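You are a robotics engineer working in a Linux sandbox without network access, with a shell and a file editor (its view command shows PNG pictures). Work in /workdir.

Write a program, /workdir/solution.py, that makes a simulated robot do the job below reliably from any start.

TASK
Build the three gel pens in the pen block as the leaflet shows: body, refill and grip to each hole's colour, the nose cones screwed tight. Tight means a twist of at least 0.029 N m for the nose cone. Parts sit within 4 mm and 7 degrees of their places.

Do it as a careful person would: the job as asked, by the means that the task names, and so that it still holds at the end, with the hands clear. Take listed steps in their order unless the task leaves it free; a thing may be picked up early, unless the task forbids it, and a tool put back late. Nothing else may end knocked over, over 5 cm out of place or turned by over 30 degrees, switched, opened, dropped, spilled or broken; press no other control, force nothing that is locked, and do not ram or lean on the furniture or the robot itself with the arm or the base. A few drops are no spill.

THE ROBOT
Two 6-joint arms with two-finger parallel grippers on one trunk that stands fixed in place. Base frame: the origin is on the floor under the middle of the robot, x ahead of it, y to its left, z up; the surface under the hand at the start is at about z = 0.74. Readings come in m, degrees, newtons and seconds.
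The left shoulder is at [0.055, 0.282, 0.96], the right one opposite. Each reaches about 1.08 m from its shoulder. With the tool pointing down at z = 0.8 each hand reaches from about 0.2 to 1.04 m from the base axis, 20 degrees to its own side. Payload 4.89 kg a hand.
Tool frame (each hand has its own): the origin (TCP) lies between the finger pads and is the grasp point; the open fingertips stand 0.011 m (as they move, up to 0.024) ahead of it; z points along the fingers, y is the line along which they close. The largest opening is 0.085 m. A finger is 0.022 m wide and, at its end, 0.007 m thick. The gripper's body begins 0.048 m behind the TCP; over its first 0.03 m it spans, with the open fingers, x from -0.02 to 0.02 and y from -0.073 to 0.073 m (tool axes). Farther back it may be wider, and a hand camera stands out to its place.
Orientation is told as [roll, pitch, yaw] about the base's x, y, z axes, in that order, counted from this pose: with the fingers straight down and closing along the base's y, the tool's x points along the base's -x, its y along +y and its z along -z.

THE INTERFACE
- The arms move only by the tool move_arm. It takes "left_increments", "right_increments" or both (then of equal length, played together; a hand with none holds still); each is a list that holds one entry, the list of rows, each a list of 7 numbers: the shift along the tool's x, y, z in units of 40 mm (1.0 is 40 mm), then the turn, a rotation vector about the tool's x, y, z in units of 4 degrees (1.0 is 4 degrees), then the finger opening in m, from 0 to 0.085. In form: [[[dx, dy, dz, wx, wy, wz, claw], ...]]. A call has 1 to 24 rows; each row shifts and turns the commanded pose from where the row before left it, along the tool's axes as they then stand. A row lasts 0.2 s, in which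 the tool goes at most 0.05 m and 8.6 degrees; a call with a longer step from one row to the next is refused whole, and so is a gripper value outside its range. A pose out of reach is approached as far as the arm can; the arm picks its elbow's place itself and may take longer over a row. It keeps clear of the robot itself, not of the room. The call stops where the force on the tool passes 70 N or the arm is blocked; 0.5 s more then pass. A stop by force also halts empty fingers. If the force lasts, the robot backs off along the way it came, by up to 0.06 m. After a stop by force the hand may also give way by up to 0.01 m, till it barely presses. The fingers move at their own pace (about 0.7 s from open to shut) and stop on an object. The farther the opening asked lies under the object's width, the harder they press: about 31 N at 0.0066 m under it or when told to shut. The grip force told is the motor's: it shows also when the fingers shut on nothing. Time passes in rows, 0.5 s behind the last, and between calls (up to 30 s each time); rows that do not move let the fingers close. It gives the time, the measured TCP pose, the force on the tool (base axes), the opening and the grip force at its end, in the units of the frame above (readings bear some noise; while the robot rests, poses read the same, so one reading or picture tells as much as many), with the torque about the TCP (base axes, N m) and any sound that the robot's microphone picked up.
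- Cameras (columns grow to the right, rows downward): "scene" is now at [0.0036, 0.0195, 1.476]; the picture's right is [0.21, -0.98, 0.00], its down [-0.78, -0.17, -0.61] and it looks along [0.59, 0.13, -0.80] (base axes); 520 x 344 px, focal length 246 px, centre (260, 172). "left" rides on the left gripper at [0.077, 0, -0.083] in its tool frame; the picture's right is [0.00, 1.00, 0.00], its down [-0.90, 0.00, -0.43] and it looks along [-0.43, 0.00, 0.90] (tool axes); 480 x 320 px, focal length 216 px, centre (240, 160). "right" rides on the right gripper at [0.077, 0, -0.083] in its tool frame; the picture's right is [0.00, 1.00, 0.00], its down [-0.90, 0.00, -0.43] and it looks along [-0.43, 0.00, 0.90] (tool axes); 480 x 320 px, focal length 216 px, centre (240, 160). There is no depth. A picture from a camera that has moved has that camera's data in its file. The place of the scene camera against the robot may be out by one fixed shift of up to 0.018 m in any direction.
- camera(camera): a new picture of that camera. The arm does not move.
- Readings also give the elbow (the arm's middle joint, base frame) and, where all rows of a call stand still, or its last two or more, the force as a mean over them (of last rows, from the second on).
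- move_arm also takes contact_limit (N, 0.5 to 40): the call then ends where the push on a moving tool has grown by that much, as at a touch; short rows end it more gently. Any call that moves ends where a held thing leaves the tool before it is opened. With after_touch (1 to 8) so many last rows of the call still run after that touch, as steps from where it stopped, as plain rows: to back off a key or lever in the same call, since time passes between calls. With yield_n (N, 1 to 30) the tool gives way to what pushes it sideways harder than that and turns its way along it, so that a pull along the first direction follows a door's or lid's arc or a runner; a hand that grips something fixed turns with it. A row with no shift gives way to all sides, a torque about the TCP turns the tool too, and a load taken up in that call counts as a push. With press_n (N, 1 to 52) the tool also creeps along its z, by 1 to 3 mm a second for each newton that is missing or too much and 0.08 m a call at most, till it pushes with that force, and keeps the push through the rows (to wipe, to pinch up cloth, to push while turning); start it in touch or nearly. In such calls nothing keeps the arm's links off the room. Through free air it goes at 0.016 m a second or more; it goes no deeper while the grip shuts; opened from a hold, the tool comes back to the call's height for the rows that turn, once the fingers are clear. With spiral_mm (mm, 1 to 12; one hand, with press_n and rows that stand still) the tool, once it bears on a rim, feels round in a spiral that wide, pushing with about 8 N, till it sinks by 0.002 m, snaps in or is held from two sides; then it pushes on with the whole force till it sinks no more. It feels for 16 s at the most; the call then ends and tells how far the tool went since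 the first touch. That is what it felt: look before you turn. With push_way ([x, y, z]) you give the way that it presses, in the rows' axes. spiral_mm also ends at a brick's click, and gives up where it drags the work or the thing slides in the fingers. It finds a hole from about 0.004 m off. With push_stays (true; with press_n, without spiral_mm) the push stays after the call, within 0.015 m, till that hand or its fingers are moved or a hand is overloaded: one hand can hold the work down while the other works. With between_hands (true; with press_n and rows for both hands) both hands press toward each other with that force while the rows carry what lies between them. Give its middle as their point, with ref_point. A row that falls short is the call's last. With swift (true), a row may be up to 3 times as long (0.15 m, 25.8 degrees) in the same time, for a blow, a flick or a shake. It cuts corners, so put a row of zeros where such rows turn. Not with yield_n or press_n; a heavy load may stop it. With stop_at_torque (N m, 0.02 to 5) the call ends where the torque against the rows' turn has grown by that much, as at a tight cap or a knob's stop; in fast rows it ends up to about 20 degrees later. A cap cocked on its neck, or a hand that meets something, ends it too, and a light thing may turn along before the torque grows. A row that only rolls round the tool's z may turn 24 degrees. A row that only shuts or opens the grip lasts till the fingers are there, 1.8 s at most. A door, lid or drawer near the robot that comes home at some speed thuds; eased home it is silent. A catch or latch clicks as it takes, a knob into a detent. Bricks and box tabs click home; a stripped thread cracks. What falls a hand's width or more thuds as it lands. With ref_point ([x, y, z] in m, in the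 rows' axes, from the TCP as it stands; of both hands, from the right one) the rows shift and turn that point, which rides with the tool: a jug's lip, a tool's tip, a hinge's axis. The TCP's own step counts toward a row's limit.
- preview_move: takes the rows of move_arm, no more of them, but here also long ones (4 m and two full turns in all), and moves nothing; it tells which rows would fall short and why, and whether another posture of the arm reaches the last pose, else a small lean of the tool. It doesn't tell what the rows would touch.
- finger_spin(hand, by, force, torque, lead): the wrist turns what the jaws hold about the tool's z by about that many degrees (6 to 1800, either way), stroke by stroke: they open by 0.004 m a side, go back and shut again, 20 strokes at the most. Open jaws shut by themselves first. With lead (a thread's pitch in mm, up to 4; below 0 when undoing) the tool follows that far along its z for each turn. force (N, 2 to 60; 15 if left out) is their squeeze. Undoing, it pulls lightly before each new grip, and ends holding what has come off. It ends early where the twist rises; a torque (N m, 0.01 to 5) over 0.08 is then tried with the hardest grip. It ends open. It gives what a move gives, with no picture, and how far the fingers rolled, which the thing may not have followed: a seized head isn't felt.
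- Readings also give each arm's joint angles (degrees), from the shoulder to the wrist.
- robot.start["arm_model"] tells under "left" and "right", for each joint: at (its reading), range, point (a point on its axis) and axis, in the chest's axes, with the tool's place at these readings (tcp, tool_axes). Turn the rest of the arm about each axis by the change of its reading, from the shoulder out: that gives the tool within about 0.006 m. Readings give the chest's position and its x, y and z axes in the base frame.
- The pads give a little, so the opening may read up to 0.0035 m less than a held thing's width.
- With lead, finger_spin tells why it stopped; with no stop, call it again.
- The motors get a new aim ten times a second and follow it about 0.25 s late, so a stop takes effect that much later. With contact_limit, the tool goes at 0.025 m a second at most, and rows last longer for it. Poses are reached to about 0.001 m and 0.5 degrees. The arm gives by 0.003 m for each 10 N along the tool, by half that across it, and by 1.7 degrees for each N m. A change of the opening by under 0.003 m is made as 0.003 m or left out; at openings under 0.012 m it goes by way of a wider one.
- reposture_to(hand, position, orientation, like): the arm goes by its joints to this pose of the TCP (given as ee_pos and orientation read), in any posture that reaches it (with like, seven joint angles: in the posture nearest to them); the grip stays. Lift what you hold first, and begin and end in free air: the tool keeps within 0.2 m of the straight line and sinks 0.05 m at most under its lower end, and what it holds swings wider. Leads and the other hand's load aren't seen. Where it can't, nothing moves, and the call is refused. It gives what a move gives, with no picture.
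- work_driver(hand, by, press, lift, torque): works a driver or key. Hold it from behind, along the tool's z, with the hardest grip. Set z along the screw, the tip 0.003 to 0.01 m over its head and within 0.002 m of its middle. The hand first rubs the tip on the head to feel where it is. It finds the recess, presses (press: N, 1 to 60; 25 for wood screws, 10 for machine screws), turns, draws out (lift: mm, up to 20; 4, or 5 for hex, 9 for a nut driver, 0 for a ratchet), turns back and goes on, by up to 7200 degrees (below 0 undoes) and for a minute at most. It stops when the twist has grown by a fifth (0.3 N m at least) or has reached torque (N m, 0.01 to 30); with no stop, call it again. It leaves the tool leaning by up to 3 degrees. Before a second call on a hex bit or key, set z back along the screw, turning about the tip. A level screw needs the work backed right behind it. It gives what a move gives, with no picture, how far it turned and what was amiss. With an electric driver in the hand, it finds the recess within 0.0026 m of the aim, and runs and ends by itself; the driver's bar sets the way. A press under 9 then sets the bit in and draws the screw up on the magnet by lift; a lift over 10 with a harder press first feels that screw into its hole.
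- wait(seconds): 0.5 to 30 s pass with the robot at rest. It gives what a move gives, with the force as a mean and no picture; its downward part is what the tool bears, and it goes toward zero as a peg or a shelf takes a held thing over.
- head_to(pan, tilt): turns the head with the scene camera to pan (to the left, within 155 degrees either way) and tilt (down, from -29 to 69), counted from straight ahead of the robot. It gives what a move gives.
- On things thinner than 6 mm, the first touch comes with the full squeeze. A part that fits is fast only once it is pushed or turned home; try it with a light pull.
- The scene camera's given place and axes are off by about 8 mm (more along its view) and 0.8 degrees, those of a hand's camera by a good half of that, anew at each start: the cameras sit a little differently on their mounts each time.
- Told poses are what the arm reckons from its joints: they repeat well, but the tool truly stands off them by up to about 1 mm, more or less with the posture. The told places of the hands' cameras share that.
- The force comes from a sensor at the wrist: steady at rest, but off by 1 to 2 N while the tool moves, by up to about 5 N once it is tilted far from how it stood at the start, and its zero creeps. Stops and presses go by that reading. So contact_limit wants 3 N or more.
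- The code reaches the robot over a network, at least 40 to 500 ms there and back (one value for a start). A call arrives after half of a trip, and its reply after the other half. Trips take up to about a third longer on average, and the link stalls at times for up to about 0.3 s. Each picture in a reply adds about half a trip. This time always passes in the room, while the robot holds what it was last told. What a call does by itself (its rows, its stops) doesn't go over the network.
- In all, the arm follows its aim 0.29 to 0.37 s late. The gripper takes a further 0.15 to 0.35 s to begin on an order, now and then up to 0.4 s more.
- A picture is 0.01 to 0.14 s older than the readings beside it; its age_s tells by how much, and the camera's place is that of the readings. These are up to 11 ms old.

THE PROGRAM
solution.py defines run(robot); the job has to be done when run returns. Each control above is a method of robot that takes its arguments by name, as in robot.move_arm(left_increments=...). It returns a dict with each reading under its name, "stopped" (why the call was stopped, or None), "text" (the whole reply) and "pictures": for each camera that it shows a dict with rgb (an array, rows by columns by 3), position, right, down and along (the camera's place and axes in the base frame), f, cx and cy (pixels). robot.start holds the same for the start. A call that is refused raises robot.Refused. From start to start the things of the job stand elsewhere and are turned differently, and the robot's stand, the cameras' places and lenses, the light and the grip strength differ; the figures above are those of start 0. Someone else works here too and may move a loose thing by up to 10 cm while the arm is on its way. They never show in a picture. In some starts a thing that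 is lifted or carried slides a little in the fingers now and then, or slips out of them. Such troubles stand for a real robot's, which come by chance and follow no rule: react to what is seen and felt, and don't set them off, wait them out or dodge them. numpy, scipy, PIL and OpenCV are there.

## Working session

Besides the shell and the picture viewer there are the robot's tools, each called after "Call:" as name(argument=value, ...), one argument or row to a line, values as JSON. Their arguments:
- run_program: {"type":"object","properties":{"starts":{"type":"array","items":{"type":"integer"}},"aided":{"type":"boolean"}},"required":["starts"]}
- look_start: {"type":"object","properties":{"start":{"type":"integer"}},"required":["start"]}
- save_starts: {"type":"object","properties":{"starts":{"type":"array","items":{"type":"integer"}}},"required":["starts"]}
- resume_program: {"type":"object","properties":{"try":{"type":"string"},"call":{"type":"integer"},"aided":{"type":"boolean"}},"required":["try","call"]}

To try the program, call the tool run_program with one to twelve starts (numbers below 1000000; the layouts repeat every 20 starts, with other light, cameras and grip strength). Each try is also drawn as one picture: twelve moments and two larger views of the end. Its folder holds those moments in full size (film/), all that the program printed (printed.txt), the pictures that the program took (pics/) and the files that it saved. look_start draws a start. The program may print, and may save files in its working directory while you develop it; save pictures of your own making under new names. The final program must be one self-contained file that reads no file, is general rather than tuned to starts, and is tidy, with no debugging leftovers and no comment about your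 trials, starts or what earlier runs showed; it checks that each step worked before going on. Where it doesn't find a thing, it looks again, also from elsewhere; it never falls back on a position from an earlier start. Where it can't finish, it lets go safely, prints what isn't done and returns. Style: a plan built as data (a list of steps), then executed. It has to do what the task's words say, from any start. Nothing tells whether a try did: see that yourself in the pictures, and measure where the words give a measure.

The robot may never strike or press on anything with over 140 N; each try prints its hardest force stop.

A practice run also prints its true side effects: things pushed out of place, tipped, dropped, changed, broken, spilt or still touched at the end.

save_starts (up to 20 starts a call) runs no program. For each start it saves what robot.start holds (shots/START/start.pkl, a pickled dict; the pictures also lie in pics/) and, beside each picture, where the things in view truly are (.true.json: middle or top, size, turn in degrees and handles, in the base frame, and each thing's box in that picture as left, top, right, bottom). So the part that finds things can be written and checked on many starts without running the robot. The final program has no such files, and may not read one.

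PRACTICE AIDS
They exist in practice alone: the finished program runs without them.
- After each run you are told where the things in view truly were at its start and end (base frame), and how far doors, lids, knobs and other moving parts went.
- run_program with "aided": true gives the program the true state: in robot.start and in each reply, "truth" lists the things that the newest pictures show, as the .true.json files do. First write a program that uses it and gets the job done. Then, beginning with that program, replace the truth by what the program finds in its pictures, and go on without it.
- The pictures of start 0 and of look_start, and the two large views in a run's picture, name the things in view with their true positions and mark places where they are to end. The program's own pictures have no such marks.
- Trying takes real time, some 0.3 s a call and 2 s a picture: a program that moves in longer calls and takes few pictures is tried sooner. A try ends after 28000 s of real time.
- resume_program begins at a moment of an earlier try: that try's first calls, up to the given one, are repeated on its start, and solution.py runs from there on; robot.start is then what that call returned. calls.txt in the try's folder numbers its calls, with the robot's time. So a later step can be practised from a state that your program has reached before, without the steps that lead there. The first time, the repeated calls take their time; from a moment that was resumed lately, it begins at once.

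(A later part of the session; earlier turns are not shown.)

```bash
cd /workdir; cat src/p4_parts.py
```

```text
# ---------------------------------------------------------------- the parts

@dataclass(frozen=True)
class Kind:
    """A round part. Stations count from its middle toward the end that is up in the pen."""
    name: str
    stations: tuple
    radii: tuple
    dyed: tuple         # the stations between which it has the pen's colour
    seat: float         # the height of its middle in the finished pen
    least: float        # the least likeness at which it counts as seen
    claw: float         # the opening to ask for when gripping it
    least_opening: float
    good_grasp: float   # the merit below which it is first moved to the bare table
    push: float         # the force with which it is pressed home
    bite: float         # how far it must have gone in before it may be let go
    lying_tilt: float = 90.0

    def radius(self, along):
        return np.interp(along, self.stations, self.radii)

    @property
    def half(self):
        return self.stations[-1]


BODY = Kind("body", (-0.066, 0.032, 0.0321, 0.066), (0.0057, 0.0057, 0.00475, 0.00475), (-0.059, 0.032),
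            seat=0.818, least=0.65, claw=0.0, least_opening=0.008, good_grasp=0.5, push=4, bite=0.018)
REFILL = Kind("refill", (-0.0555, 0.0375, 0.0376, 0.0555), (0.0028, 0.0028, 0.002, 0.0008), (-0.0555, 0.0375),
              seat=0.844, least=0.85, claw=0.0, least_opening=0.0025, good_grasp=0.5, push=4, bite=0.025)
GRIP = Kind("grip", (-0.014, 0.014), (0.00665, 0.00665), (-0.014, 0.014),
            seat=0.864, least=0.7, claw=0.006, least_opening=0.0069, good_grasp=1.8, push=8, bite=0.008)
CONE = Kind("nose cone", (-0.011, -0.005, 0.011), (0.00645, 0.00645, 0.0028), (),
            seat=0.889, least=0.33, claw=0.0, least_opening=0.005, good_grasp=1.3, push=5, bite=0.001, lying_tilt=103.0)
KINDS = (BODY, REFILL, GRIP, CONE)
THREAD_DEPTH = 0.003
TIP = replace(REFILL, name="refill's tip", stations=(-0.006, 0.006), radii=(0.0016, 0.001), dyed=(), seat=0.893)


@dataclass
class Part:
    kind: Kind
    colour: str
    centre: np.ndarray
    axis: np.ndarray
    score: float = 0.0
    leaning: bool = False

    def point(self, along):
        return self.centre + along * self.axis

    def tilt(self):
        return angle_between(self.axis, UP)

    def moved(self, position, axes):
        return replace(self, centre=position + axes @ self.centre, axis=axes @ self.axis)

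    def pose(self):
        return np.concatenate([self.centre, self.axis])

    def mirrored(self):
        """The part that has its coloured stretch in the same place, and its plain end the other way."""
        return replace(self, centre=self.point(sum(self.kind.dyed)), axis=-self.axis)

    def balls(self):
        stations = np.linspace(-self.kind.half + 0.003, self.kind.half - 0.003, int(self.kind.half / 0.003))
        return np.column_stack([self.point(stations[:, None]), self.kind.radius(stations)])

    def boxes(self):
        """Rods that enclose it closely."""
        kind, frame = self.kind, frame_along(self.axis)
        if kind is CONE:
            return [rod(self.point(-0.0065), self.point(-0.0035), 0.0066), rod(self.point(0), self.point(0.008), 0.0045)]
        radius = max(kind.radii)
        return [Box(self.centre, frame, np.array([0, 0, kind.half - radius / 2]), radius)]


def outline(kind):
    """Points round a part's outline: station, angle from the outermost way, which end, and length of edge."""
    low, high = kind.dyed or (-kind.half, kind.half)
    count = 12 if kind.half > 0.03 else 7
    rows = [(low + (i + 0.5) * (high - low) / count, side * np.pi / 2, 0, (high - low) / count)
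            for i in range(count) for side in (-1, 1)]
    rows += [(station, angle, end, 0.52 * kind.radius(station))
             for station, end in ((low, -1), (high, 1)) for angle in np.radians(np.arange(-75, 76, 30))]
    rows += [(station, side * np.pi / 2, 0, 0.006) for station in np.arange(high + 0.003, kind.half, 0.005) for side in (-1, 1)]
    return np.array(rows).T


def likeness(kind, colour, views, poses, margin, blockers):
    """How well parts at these poses (rows of middle and axis) match the pictures.

    An outline matches where the part's colour ends on it, and where a smooth background breaks off at it."""
    station, angle, end, length = (column[:, None] for column in outline(kind))
    radius, main = kind.radius(station), station[:, 0] <= (kind.dyed or (0, kind.half))[1]
    centre, axis = poses[:, None, :3], unit(poses[:, None, 3:])
    spine = centre + station * axis
    evidence, trust = (colour, 1.0) if kind.dyed else ("odd", 0.25)
    total, count = np.zeros(len(poses)), np.full(len(poses), 0.5)
    for view in views:
        ray = unit(centre - view.position)
        slant = (ray * axis).sum(-1, keepdims=True)
        side, onward = unit(np.cross(axis, ray)), unit(axis - slant * ray)
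        radial = np.cos(angle) * end * -np.sign(slant) * unit(ray - slant * axis) + np.sin(angle) * side
        normal = np.cos(angle) * end * onward + np.sin(angle) * side * np.where(end, np.abs(slant), 1)
        weight = (length * np.where(end, np.linalg.norm(normal, axis=-1, keepdims=True), np.sqrt(1.000001 - slant ** 2)))[..., 0]
        points = spine + radius * radial
        edge = view.project(points)
        out = view.project(points + 0.001 * unit(normal)) - edge
        step = unit(out) * np.maximum(np.linalg.norm(out, axis=-1, keepdims=True) * margin * 1000, 1.2)
        core = view.project(spine + 0.4 * radius * radial - end * 0.003 * axis)
        inner, outer, middle, around = sample(view.maps[evidence], np.stack([edge - step, edge + step, core, edge + step + 2 * out]))
        rises = np.diff(sample(view.maps["tone"], edge + np.array([-1, 1, 3, 5])[:, None, None, None] * step), axis=0)
        jump, kink, rough = np.tanh(6 * np.linalg.norm([rises[0], *np.diff(rises, axis=0)], axis=-1))
        match = 0.25 * jump + 0.6 * (kink - rough * ~np.isnan(around))
        match += trust * main * (inner - outer + 0.5 * (middle - np.nan_to_num(around)))
        shown = ~np.isnan(match)
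        for box in blockers:
            shown &= ~box.hides(points, view.position)
        weight = weight / weight.sum(1, keepdims=True) * shown
        total += (weight * np.nan_to_num(match)).sum(1)
        count += 0.3 * (weight.sum(1) > 0.05) + 0.7 * weight.sum(1)
    return total / count


def ground_height(points, plates):
    height = np.full(points.shape[:-1], TABLE)
    for box in plates:
        over = (np.abs((points - box.centre) @ box.axes)[..., :2] < box.half[:2]).all(-1)
        height = np.where(over, np.maximum(height, box.centre[2] + box.half[2]), height)
    return height


def gap_below(kind, poses, plates):
    """How far each pose hovers over the table or the plates."""
    stations = np.linspace(-kind.half, kind.half, 9)[:, None]
    axis = unit(poses[:, None, 3:])
    lowest = poses[:, None, :3] + stations * axis + kind.radius(stations) * unit(axis * axis[..., 2:] - UP)
    return (lowest[..., 2] - ground_height(lowest, plates)).min(1)


def rested(kind, poses, tilt, plates):
    """The poses set to one tilt and let down on the ground."""
    level = unit(poses[:, 3:] * (1, 1, 0))
    poses = np.column_stack([poses[:, :3], level * np.sin(np.radians(tilt)) + UP * np.cos(np.radians(tilt))])
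    poses[:, 2] -= gap_below(kind, poses, plates)
    return poses


def fit_part(guess, views, blockers, settle=lambda poses: poses, cost=lambda poses: 0):
    """The pose near the guess that matches best. `settle` and `cost` bring in what is known of it."""
    kind, pose = guess.kind, guess.pose()
    spread = np.repeat([0.002, 0.18 * min(1, 0.014 / kind.half)], 3)
    for margin, share in ((0.002, 1.0), (0.0009, 0.4)):
        pose, fit = climb(lambda x: likeness(kind, guess.colour, views, settle(x), margin, blockers) - cost(x),
                          pose, share * spread, rounds=6, crowd=70)
    pose = settle(pose[None])[0]
    return replace(guess, centre=pose[:3], axis=unit(pose[3:]), score=fit)


def staying(pose, shift=(0.004, 0.004, 0.0004), sway=(0.08, 0.08, 0.006)):
    """A cost for straying from a pose."""
    def cost(poses):
        return 0.02 * (((poses[:, :3] - pose[:3]) / shift) ** 2 + ((unit(poses[:, 3:]) - pose[3:]) / sway) ** 2).sum(1)
    return cost


def find_near(kind, colour, spot, views, blockers, plates, props):
    """The best match for a part near a spot: lying, standing or, if that matches clearly better, leaning on a prop."""
    def best_starts(tilts, count):
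        if kind.half < 0.03:
            steps = np.arange(-2, 3) * 0.003
            poses = np.array([[*point, *way] for point in lattice(spot[0] + steps, spot[1] + steps, 0) for way in circle(12)])
        else:
            poses = np.array([[*(spot + step * way), *way] for step in np.linspace(-0.04, 0.04, 9) for way in circle(72)])
        poses = np.vstack([rested(kind, poses[::1 if tilt else 12], tilt, plates) for tilt in tilts])
        scores = likeness(kind, colour, views, poses, 0.002, blockers)
        for _ in range(count):
            best = poses[np.argmax(scores)]
            scores[poses[:, 3:] @ best[3:] > 0.8] = -1
            yield Part(kind, colour, best[:3], best[3:])

    def hovering(poses):
        return kind.least * (0.14 + 0.35 * np.tanh(np.abs(gap_below(kind, poses, plates)) / 0.002) ** 2)

    small = kind.half < 0.03
    fits = [fit_part(start, views, blockers, lambda poses: rested(kind, poses, start.tilt(), plates))
            for start in best_starts((kind.lying_tilt, 0) if small else (90,), 2 if kind is GRIP else 3)]
    best = max(fits, key=lambda part: part.score)
    if best.score > kind.least / 2 and clearance(best.balls()[None], props)[0] < 0.004:
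        fits += [replace(fit_part(start, views, blockers, cost=hovering), leaning=True)
                 for start in [best] + list(best_starts((65, 135), 2) if small else ())]
    return max(fits, key=lambda part: part.score)


def fit_held(part, pads, views, blockers):
    """Where a part truly is that may have slid or swung between the pads, whose middle and axes are given."""
    middle, axes = pads
    pose = part.pose()
    starts = [part.moved(middle - spin @ middle + slide * UP, spin)
              for spin in turn(np.radians(np.arange(-32, 33, 2 if part.kind.half > 0.03 else 8))[:, None] * axes[:, 1])
              for slide in np.arange(-0.015, 0.0061, 0.003)]
    poses = np.array([start.pose() for start in starts])

    def cost(tries):
        strayed = ((tries[:, :3] - pose[:3]) ** 2).sum(1) / 0.004 ** 2 + ((unit(tries[:, 3:]) - pose[3:]) ** 2).sum(1) / 0.15 ** 2
        askew = (unit(tries[:, 3:]) @ axes[:, 1] / 0.02) ** 2 + ((tries[:, :3] - pose[:3]) @ axes[:, 1] / 0.002) ** 2
        return 0.07 * np.tanh(strayed / 2) + 0.02 * askew

    best = starts[np.argmax(likeness(part.kind, part.colour, views, poses, 0.002, blockers) - cost(poses))]
    return max((fit_part(start, views, blockers, cost=cost) for start in (part, best)), key=lambda fit: fit.score)


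def right_way_round(part, views, blockers):
    """A body or a refill as it is, or with its plain end the other way if that matches better."""
    if part.kind.half < 0.03:
        return part
    as_is, mirrored = likeness(part.kind, part.colour, views, np.array([part.pose(), part.mirrored().pose()]), 0.0009, blockers)
    return part.mirrored() if mirrored > as_is + 0.02 else part


def dye_along(part, stations, views, blockers):
    """How much of its colour a part shows at each station, on the side that faces the cameras."""
    total, seen = np.zeros(len(stations)), np.full(len(stations), 0.01)
    for view in views:
        facing = unit(np.cross(np.cross(part.axis, view.position - part.centre), part.axis))
        points = part.point(stations[:, None, None]) + 0.0057 * turn(np.radians([[-25], [0], [25]]) * part.axis) @ facing
        dye = view.at(part.colour, points)
        dye[np.any([box.hides(points, view.position) for box in blockers], 0)] = np.nan
        total, seen = total + np.nan_to_num(dye).mean(1), seen + (~np.isnan(dye)).mean(1)
    return total / seen


def upright_likeness(part, views, blockers):
    """How well a part matches that stands within a millimetre of this place."""
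    centres = part.centre + lattice((-0.001, 0, 0.001), (-0.001, 0, 0.001), 0)
    return likeness(part.kind, part.colour, views, np.hstack([centres, np.tile(UP, (9, 1))]), 0.0009, blockers).max()


def peaks(evidence, views, middle, reach, plates, clutter, count):
    """Spots on the table and the plates where the pictures agree on something."""
    steps = np.arange(-reach, reach, 0.0025)
    spots = np.stack(np.meshgrid(middle[0] + steps, middle[1] + steps, [0.0], indexing="ij"), -1)[:, :, 0]
    spots[..., 2] = ground_height(spots, plates) + 0.007
    total, seen = np.zeros(spots.shape[:2]), np.full(spots.shape[:2], 0.7)
    for view in views:
        image = np.where(view.cover(clutter), np.nan, view.maps[evidence])
        if evidence == "odd":
            image = image * (1 - view.maps["vivid"])
        value = sample(np.float32(image), view.project(spots))
        total, seen = total + np.nan_to_num(value), seen + ~np.isnan(value)
    blob = blur(total / seen, 1.3) - blur(total / seen, 6)
    tops = np.argwhere((blob == ndimage.maximum_filter(blob, 5)) & (blob > 0.07))
    return [spots[i, j] for i, j in sorted(tops, key=lambda top: -blob[tuple(top)])[:count]]


# ---------------------------------------------------------------- what is known of the table

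ROOM = [slab((-1, -2, 0), (2, 2, TABLE)),                       # the table
        slab((-0.3, -0.5, 0), (0.185, 0.5, 0.81)),              # the plate that carries the arms
        slab((-0.3, -0.12, 0), (0.02, 0.12, 1.1)), rod((-0.01, 0, 1.1), (-0.01, 0, 1.5), 0.08),     # trunk and head
        slab((1.08, -2, 0), (2, 2, 2)), slab((-1, 0.85, 0), (2, 2, 2))]                             # walls


class Bench:
    """The stands, the loose parts, the pens as far as they are built, and what else is in the way."""

    def __init__(self):
        self.block, self.board, self.rest, self.leaflet = Block(), Board(), Rest(), Leaflet()
        self.holes = {}
        self.loose = []
        self.built = {colour: [] for colour in COLOURS}
        self.clutter = []
        self.bare = np.zeros((0, 3))

    def seat(self, kind, colour):
        """The part as it sits in the finished pen."""
        hole = self.block.place(self.block.spots)[self.holes[colour]]
        return Part(kind, colour if kind.dyed else None, at_height(hole, kind.seat), UP)

    def pens(self, but=None):
        return [box for colour in COLOURS if colour != but for kind in self.built[colour]
                for box in self.seat(kind, colour).boxes()]

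    def stands(self):
        return [box for stand in (self.block, self.board, self.rest, self.leaflet) for box in stand.boxes()] + self.clutter

    def plates(self):
        return [stand.boxes()[0] for stand in (self.board, self.rest, self.block)]

    def blockers(self):
        return self.plates() + [self.board.boxes()[1], self.leaflet.boxes()[0]]

    def boxes(self, but=None, but_pen=None):
        """Everything in the way, the table first, but for one loose part and one colour's pen."""
        loose = [box for part in self.loose if part is not but for box in part.boxes()]
        return ROOM + self.stands() + self.pens(but_pen) + loose

    def lay_out(self, view):
        """Finds the stands, heaps of cloth and bare places in a picture of the whole table. Tells whether it did.

        Once the block has been measured from close by, it sets the picture's place right."""
        self.clutter = []
        for stand in (self.block, self.board, self.rest, self.leaflet):
            pose, score = stand.search([view], (0.6, 0.1), 0.5)
            if score < stand.least:
                return False
            if stand.seen_close and flat_dist(stand.pose, pose) < 0.06:
                view.position = view.position + at_height(stand.pose - pose, 0)
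            else:
                stand.pose = pose
        xs = np.arange(0.35, 1.05, 0.005)
        spots = lattice(xs, np.arange(-0.6, 0.8, 0.005), TABLE + 0.02).reshape(len(xs), -1, 3)
        strange = np.where(view.cover(self.stands(), 3), 0, view.maps["vivid"])
        labels, _ = ndimage.label(ndimage.binary_opening(sample(np.float32(strange), view.project(spots)) > 0.5, iterations=4))
        for label in range(1, labels.max() + 1):
            middle, size, yaw = cv2.minAreaRect(np.float32(spots[labels == label][:, :2]))
            self.clutter.append(Box(at_height(middle, TABLE), yawed(yaw), np.array([size[0] / 2, size[1] / 2, 0.05]), 0.008))
        spots = lattice(np.arange(0.34, 0.6, 0.02), np.arange(-0.4, 0.55, 0.02), TABLE)
        self.bare = spots[np.nan_to_num(view.at("mat", spots[:, None] + 0.07 * circle(16))).mean(1) > 0.55]
        self.loose = [Part(kind, colour, pose[:3], pose[3:]) for kind, step in ((BODY, 2), (REFILL, 1))
                      for colour, pose in zip(COLOURS, self.homes(kind)[::step])]
        return True

    def follow(self, stand, views):
        """Fits a stand anew, searching round it if it may have been moved. Tells how far it is from where it was."""
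        before = stand.pose
        pose, score = stand.refined(views, before)
        if score < stand.sure or flat_dist(pose, before) > 0.003 or not stand.seen_close:
            pose, score = max((pose, score + 0.05 + 0.1 * stand.seen_close), stand.search(views, before, 0.12), key=lambda fit: fit[1])
        stand.found = score > stand.least
        if stand.found:
            stand.pose, stand.seen_close = pose, True
            if stand is self.block:
                stand.fit_rings(views)
        return flat_dist(stand.pose, before) + 0.08 * abs(stand.pose[2] - before[2])

    def homes(self, kind):
        """The poses in which parts of this kind are laid out, if they have any."""
        if kind is BODY:
            way = heading(np.degrees(self.rest.pose[2]))
            return [np.concatenate([spot, sign * way]) for spot in self.rest.place(self.rest.cradles) for sign in (1, -1)]
        if kind is REFILL:
            return [np.concatenate([spot + REFILL.half * UP, UP]) for spot in self.board.place(self.board.sockets)]
        return []

    def shows(self, kind, colour, views, blockers):
        """Whether the pictures show a part on its pen."""
        seat, blockers = self.seat(kind, colour), blockers + self.pens(but=colour)
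        if kind is BODY:
            return upright_likeness(seat, views, blockers) > 0.15
        if kind is GRIP:
            return self.grip_rise(colour, views, blockers) > -0.006
        tip = upright_likeness(self.seat(TIP, colour), views, blockers)
        if kind is REFILL:
            return tip > 0.21
        return upright_likeness(replace(seat, centre=seat.point(THREAD_DEPTH / 2)), views, blockers) > tip - 0.03

    def grip_rise(self, colour, views, blockers):
        """How far the top of the pen's colour stands above where the grip should end."""
        stations = np.arange(-0.01, 0.045, 0.0005)
        dye = dye_along(self.seat(GRIP, colour), stations, views, blockers + self.pens(but=colour))
        edges = np.convolve(dye, np.repeat((-1, 1), 12), "same")[12:-12] / 12
        return stations[12 + np.argmax(edges)] - GRIP.half if edges.max() > 0.3 else -np.inf

    def missing(self, kind):
        """The colours of this kind that are neither in a pen nor known to lie anywhere; None for a nose cone."""
        known = [part.colour for part in self.loose if part.kind is kind]
        wanted = [colour for colour in COLOURS if kind not in self.built[colour]]
        return [colour for colour in wanted if colour not in known] if kind.dyed else [None] * (len(wanted) - len(known))

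    def forget(self, part):
        self.loose = [other for other in self.loose if other is not part]

    def scan(self, views, middle, reach):
        """Finds the loose parts within reach of a spot anew."""
        def taken():
            return [box for part in self.loose for box in part.boxes()] + self.pens()

        def keep(fits):
            for part in sorted(fits, key=lambda part: -part.score):
                solid = taken() + self.leaflet.boxes() + self.clutter
                by_the_rings = self.block.boxes()[0].distance(part.centre) < 0.012
                if (part.score > part.kind.least * (1.25 if by_the_rings else 1) and part.colour in self.missing(part.kind)
                        and clearance(part.balls()[None], solid)[0] > -0.004):
                    self.loose.append(right_way_round(part, views, blockers) if part.tilt() > 45 else part)

        self.loose = [part for part in self.loose if flat_dist(part.centre, middle) > reach]
        blockers, plates = self.blockers(), self.plates()
        fixtures = self.board.boxes()[1:] + self.rest.boxes()[1:] + self.leaflet.boxes() + self.clutter
        for kind in KINDS:
            homes = np.array([pose for pose in self.homes(kind) if flat_dist(pose, middle) < reach + 0.005])
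            for colour in self.missing(kind) if len(homes) else ():
                pose = homes[np.argmax(likeness(kind, colour, views, homes, 0.0025, blockers))]
                keep([fit_part(Part(kind, colour, pose[:3], pose[3:]), views, blockers, cost=staying(pose))])
            for colour in dict.fromkeys(self.missing(kind)):
                masks = fixtures + taken() + self.block.marks(self.holes.get(colour))
                for view in views if kind is CONE else ():
                    view.mark_odd(plates, masks)
                spots = peaks(colour or "odd", views, middle, reach + 0.012, plates, masks, 2 if colour else 6)
                keep([find_near(kind, colour, spot, views, blockers, plates, self.stands() + taken()) for spot in spots])
```

```bash
cd /workdir; cat src/p5_choices.py
```

```text
# ---------------------------------------------------------------- choosing poses

NECK_TOP, HOLE_MOUTH = 0.884, 0.782
# Per kind: the stations at which the pads may end below, the span that they can grip, and a full grip's length.
GRIPPING = {BODY: ((-0.028, -0.018, -0.008), (-0.059, 0.032), 0.022),
            REFILL: ((0.0, 0.012), (-0.05, 0.0375), 0.022),
            GRIP: ((-0.007, -0.002, 0.002, 0.006), (-0.014, 0.014), 0.013),
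            CONE: ((-0.0118,), (-0.011, -0.005), 0.006)}


@dataclass
class Grasp:
    """A pose of the open hand round a part, and how the part then lies in the tool's axes."""
    position: np.ndarray
    axes: np.ndarray
    opening: float
    load: Part
    merit: float = 0.0


def pad_span(load, shift=0.0):
    """The stations between which a held part's axis runs over the pads."""
    tip = fingertip(2 * max(load.kind.radii))
    centre = (load.centre + shift * np.cross(load.axis, (0, 1, 0)))[::2]
    ends = (np.array([[-PAD_HALF_WIDTH, tip - PAD_LENGTH], [PAD_HALF_WIDTH, tip]]) - centre) / (load.axis[::2] + 1e-9)
    return ends.min(0).max(), ends.max(0).min()


def holds(part):
    """Ways to have a part between the pads so that it can go onto a pen, each with its merit."""
    lower_ends, (low, high), full = GRIPPING[part.kind]
    if part.kind is CONE and part.tilt() < 30:
        lower_ends = (0.0013 - CONE.half,)
    tip = np.array([0, 0, fingertip(2 * max(part.kind.radii))])
    for lean, offset, lower_end in product(range(-90, 91, 15), np.arange(-0.02, 0.0201, 0.002), lower_ends):
        axis = attitude(0, lean).T @ UP
        load = replace(part, centre=tip + offset * np.cross(axis, (0, 1, 0)), axis=axis)
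        load.centre = load.centre + (pad_span(load)[0] - lower_end) * axis
        spans = np.array([pad_span(load, shift) for shift in (-0.002, 0, 0.002)])
        cover = (np.minimum(spans[:, 1], high) - np.maximum(spans[:, 0], low)).min()
        if cover > 0.5 * full:
            wander = np.abs(spans[:, 0] - lower_end).max() * (part.kind is CONE)
            off_middle = abs(load.point(np.clip(spans[1].mean(), low, high))[0])
            insecure = 0.8 * (part.kind is CONE and abs(lean) > 60)
            yield load, 1.5 * min(cover / full, 1) - 150 * wander - 25 * off_middle - 0.5 * (lean / 90) ** 2 - insecure


def aligned(load, axis, spins):
    """Tool axes that bring a held part onto an axis, turned about it by each of the spins."""
    return turn(np.radians(spins)[:, None] * axis) @ frame_along(axis) @ frame_along(load.axis).T


def pen_grasps(part):
    """Grasps of a part from which it can go straight onto a pen."""
    grasps = []
    for (load, merit), sign in product(holds(part), (1, -1) if part.kind is GRIP else (1,)):
        for axes in aligned(load, sign * part.axis, np.arange(0, 360, 15)):
            if axes[2, 2] < -0.4:
                merit_here = merit - 0.5 * (angle_between(axes[:, 2], -UP) / 90) ** 2 - 0.8 * abs(axes[2, 1])
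                grasps.append(Grasp(part.centre - axes @ load.centre, axes, 2 * max(part.kind.radii), load, merit_here))
    return grasps


def any_grasps(part):
    """Grasps that serve to lift a part out of a tight place: across it, end to end or in between."""
    grasps, kind = [], part.kind
    for yaw, pitch in product(bearing(part.axis) + np.arange(0, 360, 15), range(-45, 46, 15)):
        axes = attitude(yaw, pitch)
        endwise = abs(part.axis @ axes[:, 1])
        if kind.half > 0.03 and endwise > 0.1:
            continue
        width = 2 * (endwise * kind.half + np.sqrt(max(1 - endwise ** 2, 0)) * max(kind.radii))
        middle = part.point(-0.004 * (kind is CONE) * (1 - endwise)) + 0.007 * abs(part.axis[2]) * (kind is GRIP) * UP
        askew = np.sin(2 * np.arccos(min(endwise / max(np.hypot(*part.axis[:2]), 0.3), 1)))
        for aside, depth in product((-0.008, -0.004, 0, 0.004, 0.008), (0.0005, 0.002, 0.004, 0.007)):
            position = middle - axes @ (aside, 0, fingertip(width) - depth)
            merit = 1 + 150 * min(depth, 0.004) - 50 * abs(aside) - 1.2 * askew - 0.3 * endwise - 0.3 * abs(pitch) / 45
            grasps.append(Grasp(position, axes, width, part.moved(-axes.T @ position, axes.T), merit))
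    return grasps


def best_grasp(arm, grasps, boxes, least_gap, least_merit=-np.inf):
    """The best grasp that the arm reaches from above with room round the fingers, or None."""
    grasps = sorted(grasps, key=lambda grasp: -grasp.merit)
    positions, axes, widths = columns((grasp.position, grasp.axes, round(grasp.opening, 3)) for grasp in grasps)
    tips = positions[:, None] + lattice((-0.011, 0.011), (-0.008, 0, 0.008), 0.024) @ axes.transpose(0, 2, 1)
    near = [box for box in boxes if box.distance(positions[0]) < 0.5]
    hopeful = clearance(np.concatenate([tips, np.zeros((len(grasps), 6, 1))], 2), near) > least_gap - 0.001
    order = np.flatnonzero(hopeful & (arm.chain.inverse(positions, axes)[1] > 4))[:3000]
    best = None
    for chunk in np.array_split(order, len(order) // 100 + 1):
        if not len(chunk) or grasps[chunk[0]].merit + 1.6 < least_merit:
            break
        for width, slack in product(np.unique(widths[chunk]), (0.009, 0.005)):
            left = chunk[widths[chunk] == width]
            gaps = np.full(len(left), 0.003)
            for opening, lift in ((width + slack, 0), (width, 0), (width + slack, 0.012), (width + slack, 0.04)):
                gaps = np.minimum(gaps, arm.room(positions[left] + lift * UP, axes[left], opening, near)[0])
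                left, gaps = left[gaps > least_gap], gaps[gaps > least_gap]
            for i, gap in zip(left, gaps):
                if grasps[i].merit + 350 * gap + 70 * slack > least_merit:
                    least_merit = grasps[i].merit + 350 * gap + 70 * slack
                    best = replace(grasps[i], opening=width + slack, merit=least_merit)
    return best


def rim_height(kind):
    return HOLE_MOUTH if kind is BODY else NECK_TOP


def tool_position(load, axes, seat, bottom):
    """Where the TCP is when the held part is on the pen's axis with its lower end at a height."""
    return at_height(seat.centre, bottom + load.kind.half) - axes @ load.centre


def deepest(load):
    """The height of a part's lower end when the hand has taken it as far as it can."""
    kind = load.kind
    if kind is REFILL:
        return NECK_TOP - kind.half - pad_span(load)[0]
    return kind.seat - kind.half + THREAD_DEPTH * (kind is CONE)


def hover_height(kind):
    return {BODY: HOLE_MOUTH + 0.02, REFILL: NECK_TOP + 0.015}.get(kind, NECK_TOP + 0.03)


def screwing_position(body):
    """Where the TCP is when the fingertips take the nose cone's rim, just above the grip."""
    return body.point(GRIP.seat + GRIP.half + 0.0018 - BODY.seat + fingertip(0.013))


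def ease(gaps, spare):
    """A merit for room round an arm and in its joints; below 0 where there is too little."""
    return np.where((gaps > 0.0025) & (spare > 2), 50 * np.minimum(gaps, 0.02) + np.minimum(spare, 25) / 25, -9)


def seatings(arm, load, seat, boxes):
    """Tool axes in which the arm can put a held part on the pen, the best first, with their merits.

    A part that is already upright in the hand keeps its turn if it can."""
    axes = aligned(load, seat.axis, np.arange(0, 360, 15))
    bonus = np.zeros(len(axes))
    if arm.load is not None and angle_between(arm.aim_axes @ load.axis, seat.axis) < 30:
        off = np.cross(arm.aim_axes @ load.axis, seat.axis)
        axes = np.vstack([axes, [turn(unit(off) * np.arcsin(np.linalg.norm(off))) @ arm.aim_axes]])
        bonus = np.append(bonus, 2 if flat_dist(arm.aim, seat.centre) < 0.06 else 0.2)
    width = 2 * max(load.kind.radii)
    merits = np.min([ease(*arm.room(tool_position(load, axes, seat, bottom) + lift * UP, axes, opening, boxes))
                     for bottom, lift, opening in ((deepest(load), 0, width + 0.012), (deepest(load), 0.06, width + 0.012),
                                                   (hover_height(load.kind), 0.01, width))], 0)
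    return [(axes[i], merits[i] + bonus[i]) for i in np.argsort(-merits - bonus) if merits[i] > 0]


HOLD_OPENING, HOLD_APPROACH = 0.026, 0.06


def side_holds(body):
    """Poses in which a hand holds a standing body from the side, with merits yet to be cut down."""
    turns = product(range(0, 360, 10), (-66, -58, -50, -42, 42, 50, 58, 66, 74))
    axes = [attitude(yaw, pitch) for yaw, pitch in turns]
    return [(body.point(0.002) - turned @ (0, 0, 0.012), turned, np.inf) for turned in axes]


def clear_holds(arm, holds, boxes):
    """The holds that the arm can reach into past the boxes, the best first."""
    for back in (0, HOLD_APPROACH, HOLD_APPROACH / 2):
        if holds:
            positions, axes, merits = columns(holds)
            merits = np.minimum(merits, ease(*arm.room(positions - back * axes[:, :, 2], axes, HOLD_OPENING, boxes)))
            holds = [(positions[i], axes[i], merits[i]) for i in np.argsort(-merits) if merits[i] > 0]
    return holds


@dataclass
class Teamwork:
    """The working hand's axes on a pen, and the poses in which the other hand can hold the body meanwhile."""
    axes: np.ndarray
    holds: list
    merit: float


def viewpoints(arm, marks, distance, place, slant, boxes, blockers):
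    """Poses that show the marks at a place in the arm's picture, with their lines of sight and their costs."""
    target = marks.mean(0)
    axes = np.array([attitude(yaw, pitch) for yaw in range(-180, 180, 20) for pitch in range(-55, 96, 15)])
    sights = axes @ unit(CAMERA_ALONG + place[0] * np.array([0, 1, 0]) + place[1] * np.array([-0.9, 0, -0.43]))
    slants = np.degrees(np.arccos(-sights[:, 2]))
    axes, sights = (array[(slants >= slant[0]) & (slants <= slant[1])] for array in (axes, sights))
    cameras = target - distance * sights
    positions = cameras - axes @ CAMERA_AT
    gaps, spare = arm.room(positions, axes, WIDE, boxes)
    hidden = np.array([np.any([box.hides(marks, camera) for box in blockers], 0).mean() for camera in cameras])
    shade = np.linalg.norm((positions - 0.08 * axes[:, :, 2] - target)[:, :2], axis=1)
    good = (gaps > 0.018) & (spare > 6)
    return positions[good], axes[good], sights[good], (2 * hidden + 0.5 * ramp(shade, 0.12, 0.04))[good]
```

```bash
cd /workdir; sed -n 1,330p src/p6_builder.py
```

```text
# ---------------------------------------------------------------- the work

CALIBRATION_PLACES = ((0, -0.1), (0.35, -0.25), (-0.35, -0.3), (0, 0.1), (-0.4, -0.05), (0.4, -0.05), (0, -0.35))
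SCREW_OPENING = 0.022
TWIST = 0.075       # N m at the wrist; at rest well over half of it stays in the thread
THREAD_DEGREES = 1080


class Builder:
    """The robot's skills for this job. Each one raises Trouble where what it sees or feels is amiss."""

    def __init__(self, robot):
        self.robot, self.bench = robot, Bench()
        self.left, self.right = Arm(robot, "left"), Arm(robot, "right")
        self.eyes = {arm: Eye(arm.name, arm) for arm in (self.left, self.right)}
        self.holding = None
        self.last_seen = {}
        self.failed_grasps = []
        self.rolled = dict.fromkeys(COLOURS, 0.0)

    # ---- moving and looking

    def other(self, arm):
        return self.right if arm is self.left else self.left

    def nearer(self, point):
        return self.left if point[1] > 0.12 else self.right

    def held(self, arm):
        return arm.load.moved(arm.position, arm.axes)

    def obstacles(self, arm, but=None):
        other = self.other(arm)
        return self.bench.boxes(but) + other.shape() + (self.held(other).boxes() if other.load else [])

    def travel(self, arm, position, axes, boxes=None):
        """Goes to a pose round all that is known. Tells whether there was a way."""
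        boxes = self.obstacles(arm) if boxes is None else boxes
        legs = arm.route(position, axes, boxes, 0.018) or arm.route(position, axes, boxes, 0.008)
        for leg in legs or ():
            stopped = arm.follow(*leg)
            self.check_load(arm)
            if stopped == OUT_OF_REACH:
                return False
            if stopped:
                raise Trouble(f"the {arm.name} arm was stopped on its way: {stopped}")
        return legs is not None

    def go(self, arm, position, axes):
        if not self.travel(arm, position, axes):
            self.park(self.other(arm))
            if not self.travel(arm, position, axes):
                raise Trouble(f"there is no clear way for the {arm.name} arm")

    def park(self, arm):
        if dist(arm.aim, arm.home()[0]) > 0.01 and arm.load is None and not self.travel(arm, *arm.home()):
            arm.line(arm.aim + 0.03 * UP, speed=0.025, contact_limit=6)
            self.travel(arm, *arm.home())

    def check_load(self, arm):
        if arm.load is not None and arm.opening < arm.least_opening:
            name, self.last_seen[arm.load.kind], arm.load = arm.load.kind.name, arm.position, None
            raise Trouble(f"the {name} slipped out of the {arm.name} hand")

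    def view(self, arm, picture=None):
        picture = picture or self.robot.camera(camera=arm.name)["pictures"][arm.name]
        shape = arm.shape()
        return View(picture, self.eyes[arm], shape[1:2] + shape[4:-6])

    def look(self, arm, marks, count, distance, slant=(0, 45), places=((0, -0.2),)):
        """Takes pictures of some points from as many different sides."""
        if arm.claw < WIDE:
            self.open_wide(arm)
        marks = marks if np.ndim(marks) == 2 else marks + np.vstack([0.007 * circle(4), 0.004 * UP])
        blockers = self.bench.blockers() + self.other(arm).shape()
        views, used = [], []
        for place in (places * count)[:count]:
            for stretch in (1, 1.25, 1.6):
                positions, axes, sights, costs = viewpoints(arm, marks, distance * stretch, place, slant, self.obstacles(arm), blockers)
                if len(costs) > 8:
                    break
            if not len(costs):
                continue
            costs = costs + 0.06 * np.abs(arm.chain.inverse(positions, axes)[0] - arm.q).sum(1)
            for sight in used:
                costs = costs + 1.5 * ramp(np.degrees(np.arccos(np.clip(sights @ sight, -1, 1))), 55, 0) ** 2
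            for best in np.argsort(costs)[:4]:
                if self.travel(arm, positions[best], axes[best]):
                    used.append(sights[best])
                    views.append(self.view(arm))
                    break
        if len(views) < min(count, 2):
            raise Trouble(f"the {arm.name} camera finds no place to look from")
        return views

    def open_wide(self, arm):
        if arm.room(arm.aim[None], arm.aim_axes[None], WIDE, self.obstacles(arm))[0][0] < 0.004:
            if not self.travel(arm, arm.aim + 0.08 * UP, arm.aim_axes):
                self.park(arm)
        arm.set_claw(WIDE)

    # ---- finding things

    def lay_out(self):
        """Finds the stands in the head's picture, with the arms out of the way."""
        for arm in (self.left, self.right):
            if self.eyes[arm].grey is None:
                self.view(arm, self.robot.start["pictures"][arm.name])
            if not self.travel(arm, *arm.home(), ROOM + self.other(arm).shape()):
                raise Trouble("the arms cannot get out of the way")
        pan, tilt = self.robot.start["head pan, tilt"]
        for aside in (0, 20, -20):
            if aside:
                self.robot.head_to(pan=pan + aside, tilt=tilt - 5)
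            picture = self.robot.camera(camera="scene")["pictures"]["scene"]
            if self.bench.lay_out(View(picture, Eye("scene"), self.left.shape() + self.right.shape())):
                return
        raise Trouble("the stands are not all in view")

    def calibrate(self, side):
        """Finds how a hand's camera sits from the rings on the block. The left arm's readings set the frame."""
        arm, bench = getattr(self, side), self.bench
        block, before = bench.block, bench.block.pose
        views = self.look(arm, block.middle(), 1, 0.3, slant=(0, 25))
        pose, score = block.search(views, before, 0.12)
        if score < block.least:
            raise Trouble("the block is not where it was")
        block.pose, block.seen_close = pose, True
        views += self.look(arm, block.place(block.spots), 7, 0.22, slant=(10, 50), places=CALIBRATION_PLACES)
        block.pose = block.refined(views, block.pose)[0]
        if block.fit_rings(views, calibrate=True) < 0.55 or len(views) < 5:
            self.eyes[arm].lens = np.zeros(6)
            arm.add_bias(-arm.bias)
            raise Trouble("the pictures of the block do not agree")
        if arm is self.left:
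            bench.holes = block.holes(views)
        else:
            shift = at_height(block.pose - before, 0) * (flat_dist(block.pose, before) < 0.004)
            arm.add_bias(shift)
            block.pose = block.pose - shift
            bench.leaflet.pose, bench.leaflet.seen_close = bench.leaflet.refined(views, bench.leaflet.pose)[0], True
        self.park(arm)

    def survey(self, middle, reach=0.17, distance=0.29):
        """Looks over a piece of the table and takes in the stands and the parts there."""
        arm = self.nearer(middle)
        self.park(self.other(arm))
        views = self.look(arm, at_height(middle, PLATE_TOP), 5, distance, slant=(0, 38))
        self.follow_stands(views, middle, reach)
        self.bench.scan(views, middle, reach)

    def follow_stands(self, views, middle, reach):
        """Refits the stands round a spot. Tells which of them have been moved."""
        bench = self.bench
        near = [stand for stand in (bench.board, bench.rest, bench.block) if flat_dist(stand.pose, middle) < min(reach + 0.08, 0.14)]
        return [stand for stand in near if bench.follow(stand, views) > 0.008]

    def take_stock(self, name):
        stand = getattr(self.bench, name)
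        self.survey(stand.middle(), 0.17 if name == "board" else 0.09)
        self.park(self.nearer(stand.pose))

    def candidates(self, kind, colour):
        """The known loose parts that would do, those with the most room and the fewest failed grasps first."""
        def drawback(part):
            failures = sum(flat_dist(position, part.centre) < 0.02 for position, _ in self.failed_grasps)
            return 0.03 * failures - clearance(part.balls()[None] + (0, 0, 0.006, 0), self.bench.boxes(part)[1:])[0]

        return sorted((part for part in self.bench.loose if part.kind is kind and part.colour in (colour, None)), key=drawback)

    def search(self, kind, colour):
        """Looks for a part that is not known to lie anywhere: where it was, round the stands, then all over."""
        bench = self.bench
        home = bench.rest if kind is BODY else bench.board
        places = [(self.last_seen[kind], 0.17)] if kind in self.last_seen else []
        places += [(home.middle(), 0.17), (bench.block.middle(), 0.17)]
        places += [(spot, 0.07) for spot in bench.board.place(lattice((-0.045, 0.045), (0.08,), TABLE))]
        places += [(spot, 0.17) for spot in lattice((0.42, 0.62), (0.05, -0.17, 0.27, -0.39, 0.49), TABLE)]
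        for middle, reach in places:
            self.survey(middle, reach, 0.29 if reach > 0.1 else 0.22)
            if self.candidates(kind, colour):
                return
        raise Lost(f"no {kind.name} is to be found")

    def locate(self, kind, colour):
        """Finds a part and measures it from close by."""
        for _ in range(4):
            if not self.candidates(kind, colour):
                self.search(kind, colour)
            known = self.candidates(kind, colour)[0]
            arm, middle = self.nearer(known.centre), known.centre
            self.last_seen[kind] = middle
            self.park(self.other(arm))
            views = self.look(arm, middle, 6 if kind is CONE else 3, 0.2, slant=(0, 48) if kind is not REFILL else (25, 60))
            for stand in self.follow_stands(views, middle, 0.04):
                self.survey(stand.middle())
                break
            else:
                self.bench.scan(views, middle, 0.04)
                for part in self.candidates(kind, colour):
                    if dist(part.centre, middle) < 0.012:
                        return part
        raise Trouble(f"the {kind.name} keeps escaping a close look")

    # ---- picking up and putting down

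    def untried(self, grasps):
        """The grasps, with those marked down that are like one that has failed."""
        for grasp, (position, axes) in product(grasps, self.failed_grasps):
            if dist(grasp.position, position) < 0.006 and np.abs(np.diag(grasp.axes.T @ axes))[1:].min() > 0.95:
                grasp.merit -= 0.8
        return grasps

    def team_for(self, part, colour):
        """The best arm and grasp with which a part can go straight onto its pen, and their merit, or None."""
        by_lean, best = {}, None
        for grasp in sorted(self.untried(pen_grasps(part)), key=lambda grasp: -grasp.merit):
            by_lean.setdefault(tuple(np.round(grasp.load.axis, 2)), []).append(grasp)
        first = self.nearer(part.centre)
        for arm in (first, self.other(first)):
            other = self.other(arm)
            holds = self.holds_for(other, colour, part)
            boxes = self.bench.boxes(part) + other.shape(*other.home(), WIDE)
            for grasps in by_lean.values():
                grasp = best_grasp(arm, grasps, boxes, 0.0004, best[2] if best else -np.inf)
                team = grasp and self.seating(arm, grasp.load, colour, holds, part)
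                if team and (best is None or grasp.merit + min(team.merit - 1, 0) > best[2]):
                    best = arm, grasp, grasp.merit + min(team.merit - 1, 0)
            if best is not None and best[2] > part.kind.good_grasp:
                break
        return best

    def pick(self, arm, part, grasp, least_opening):
        """Takes a part and lifts it clear."""
        self.park(self.other(arm))
        top = part.centre[2] + abs(part.axis[2]) * part.kind.half
        lift = max(0.04, top - grasp.position[2] + 0.04) * UP
        arm.set_claw(grasp.opening)
        self.go(arm, grasp.position + lift, grasp.axes)
        self.failed_grasps.append((grasp.position, grasp.axes))
        stopped = (arm.line(grasp.position + 0.012 * UP, speed=0.02, contact_limit=4)
                   or arm.line(grasp.position, speed=0.008, contact_limit=4))
        if stopped and arm.position[2] > grasp.position[2] + 0.002:
            arm.line(arm.aim + lift, speed=0.04)
            raise Trouble(f"the fingers met something on the way to the {part.kind.name}")
        if stopped:
            arm.line(arm.aim + 0.001 * UP)
        arm.set_claw(part.kind.claw)
        if arm.opening < least_opening:
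            arm.set_claw(grasp.opening)
            arm.line(arm.aim + lift, speed=0.04)
            raise Trouble(f"the fingers closed beside the {part.kind.name}")
        self.bench.forget(part)
        off = arm.axes.T @ (grasp.position - arm.position) * (1, 0, 1)
        arm.load, arm.least_opening = replace(grasp.load, centre=grasp.load.centre + off), least_opening
        arm.line(arm.aim + (0.055 if part.kind is REFILL else 0.04) * UP, speed=0.03)
        self.check_load(arm)
        self.failed_grasps.pop()

    def put_aside(self, arm):
        """Lays what the arm holds on a bare piece of the table."""
        bench, load = self.bench, arm.load
        boxes = self.obstacles(arm)
        room = clearance(np.column_stack([bench.bare, np.zeros(len(bench.bare))])[:, None], boxes[1:], 0.12)
        wish = np.array([0.46, np.clip(arm.position[1], -0.1, 0.3), TABLE])
        spots = bench.bare[np.argsort(np.linalg.norm(bench.bare - wish, axis=1) - 3 * room)[:12:4]]
        tilts = sorted((attitude(0, pitch) for pitch in range(-65, 66, 5)),
                       key=lambda tilt: abs(angle_between(tilt @ load.axis, UP) - load.kind.lying_tilt) - 20 * -tilt[2, 2])
        if load.kind.half < 0.03 and arm.axes[2, 2] < -0.5:
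            tilts = [arm.axes] + tilts
        for tilt, spot in product(tilts[:3], spots):
            axes = np.array([yawed(yaw) @ tilt for yaw in range(0, 360, 20)])
            positions = spot - (axes @ load.centre) * (1, 1, 0)
            part, pads = load.moved(positions[0], axes[0]), hand_balls(arm.opening)
            lowest = min(gap_below(load.kind, part.pose()[None], [])[0],
                         (pads[:, :3] @ tilt[2] - pads[:, 3]).min() - 0.0005)
            positions = positions - (lowest - 0.0005) * UP
            merits = ease(*arm.room(positions + 0.03 * UP, axes, arm.opening + 0.012, boxes, load))
            retakes = np.array([attitude(bearing(-axis), -45) for axis in axes @ load.axis])
            merits += ease(*arm.room(spot + 0.012 * UP - 0.03 * retakes[:, :, 2], retakes, 0.026, boxes[1:])).clip(0)
            for best in np.argsort(-merits)[:2]:
                if merits[best] > 1.5 and self.travel(arm, positions[best] + 0.03 * UP, axes[best]):
                    return self.set_down(arm, positions[best])
        raise Trouble(f"there is no place to put the {load.kind.name} down")

    def set_down(self, arm, position):
        """Lowers a part till it touches, and leaves it there."""
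        if arm.line(position + 0.008 * UP, speed=0.02, contact_limit=4) or arm.line(position, speed=0.008, contact_limit=3):
            arm.line(arm.aim + 0.001 * UP)
        part, arm.load = self.held(arm), None
        self.bench.loose.append(replace(part, leaning=False))
        arm.set_claw(max(arm.opening, 2 * max(part.kind.radii)) + 0.012)
        arm.line(arm.aim + 0.05 * UP, speed=0.04)

    def fetch(self, kind, colour):
        """Gets a part into a hand, by way of the bare table where it leans or is hemmed in."""
        for moves in range(4):
            part = self.locate(kind, colour)
            team = None if part.leaning and kind is CONE and moves < 2 else self.team_for(part, colour)
            in_the_open = clearance(part.balls()[None], self.bench.boxes(part)[1:])[0] > 0.04
            if team and (team[2] > kind.good_grasp or moves > 1 or (in_the_open and moves)):
                self.pick(team[0], part, team[1], kind.least_opening)
                return team[0]
            arm = self.nearer(part.centre)
            grasp = best_grasp(arm, self.untried(any_grasps(part)), self.obstacles(arm, part), -0.002)
            if grasp is None:
                raise Trouble(f"the {kind.name} cannot be reached")
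            self.pick(arm, part, grasp, min(kind.least_opening, kind.claw + 0.003))
            self.put_aside(arm)
        raise Trouble(f"the {kind.name} does not come to lie well")

    # ---- at the block

    def holds_for(self, helper, colour, but=None):
        return clear_holds(helper, side_holds(self.bench.seat(BODY, colour)), self.bench.boxes(but, colour))

    def seating(self, worker, load, colour, holds, but=None):
        """The best teamwork for putting a part on its pen, or None. A body needs no helping hand."""
        seat, best = self.bench.seat(load.kind, colour), None
        for axes, merit in seatings(worker, load, seat, self.bench.boxes(but, colour)):
            if load.kind is BODY:
                return Teamwork(axes, [], merit)
            if not holds or best is not None and merit + min(holds[0][2] - 1.3, 0) < best.merit + 0.1:
                break
            sweep = [box for bottom in (deepest(load), hover_height(load.kind))
                     for box in worker.shape(tool_position(load, axes, seat, bottom), axes, 0.026)]
            left = clear_holds(self.other(worker), holds, sweep)
            if left and (best is None or merit + min(left[0][2] - 1.3, 0) > best.merit):
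```

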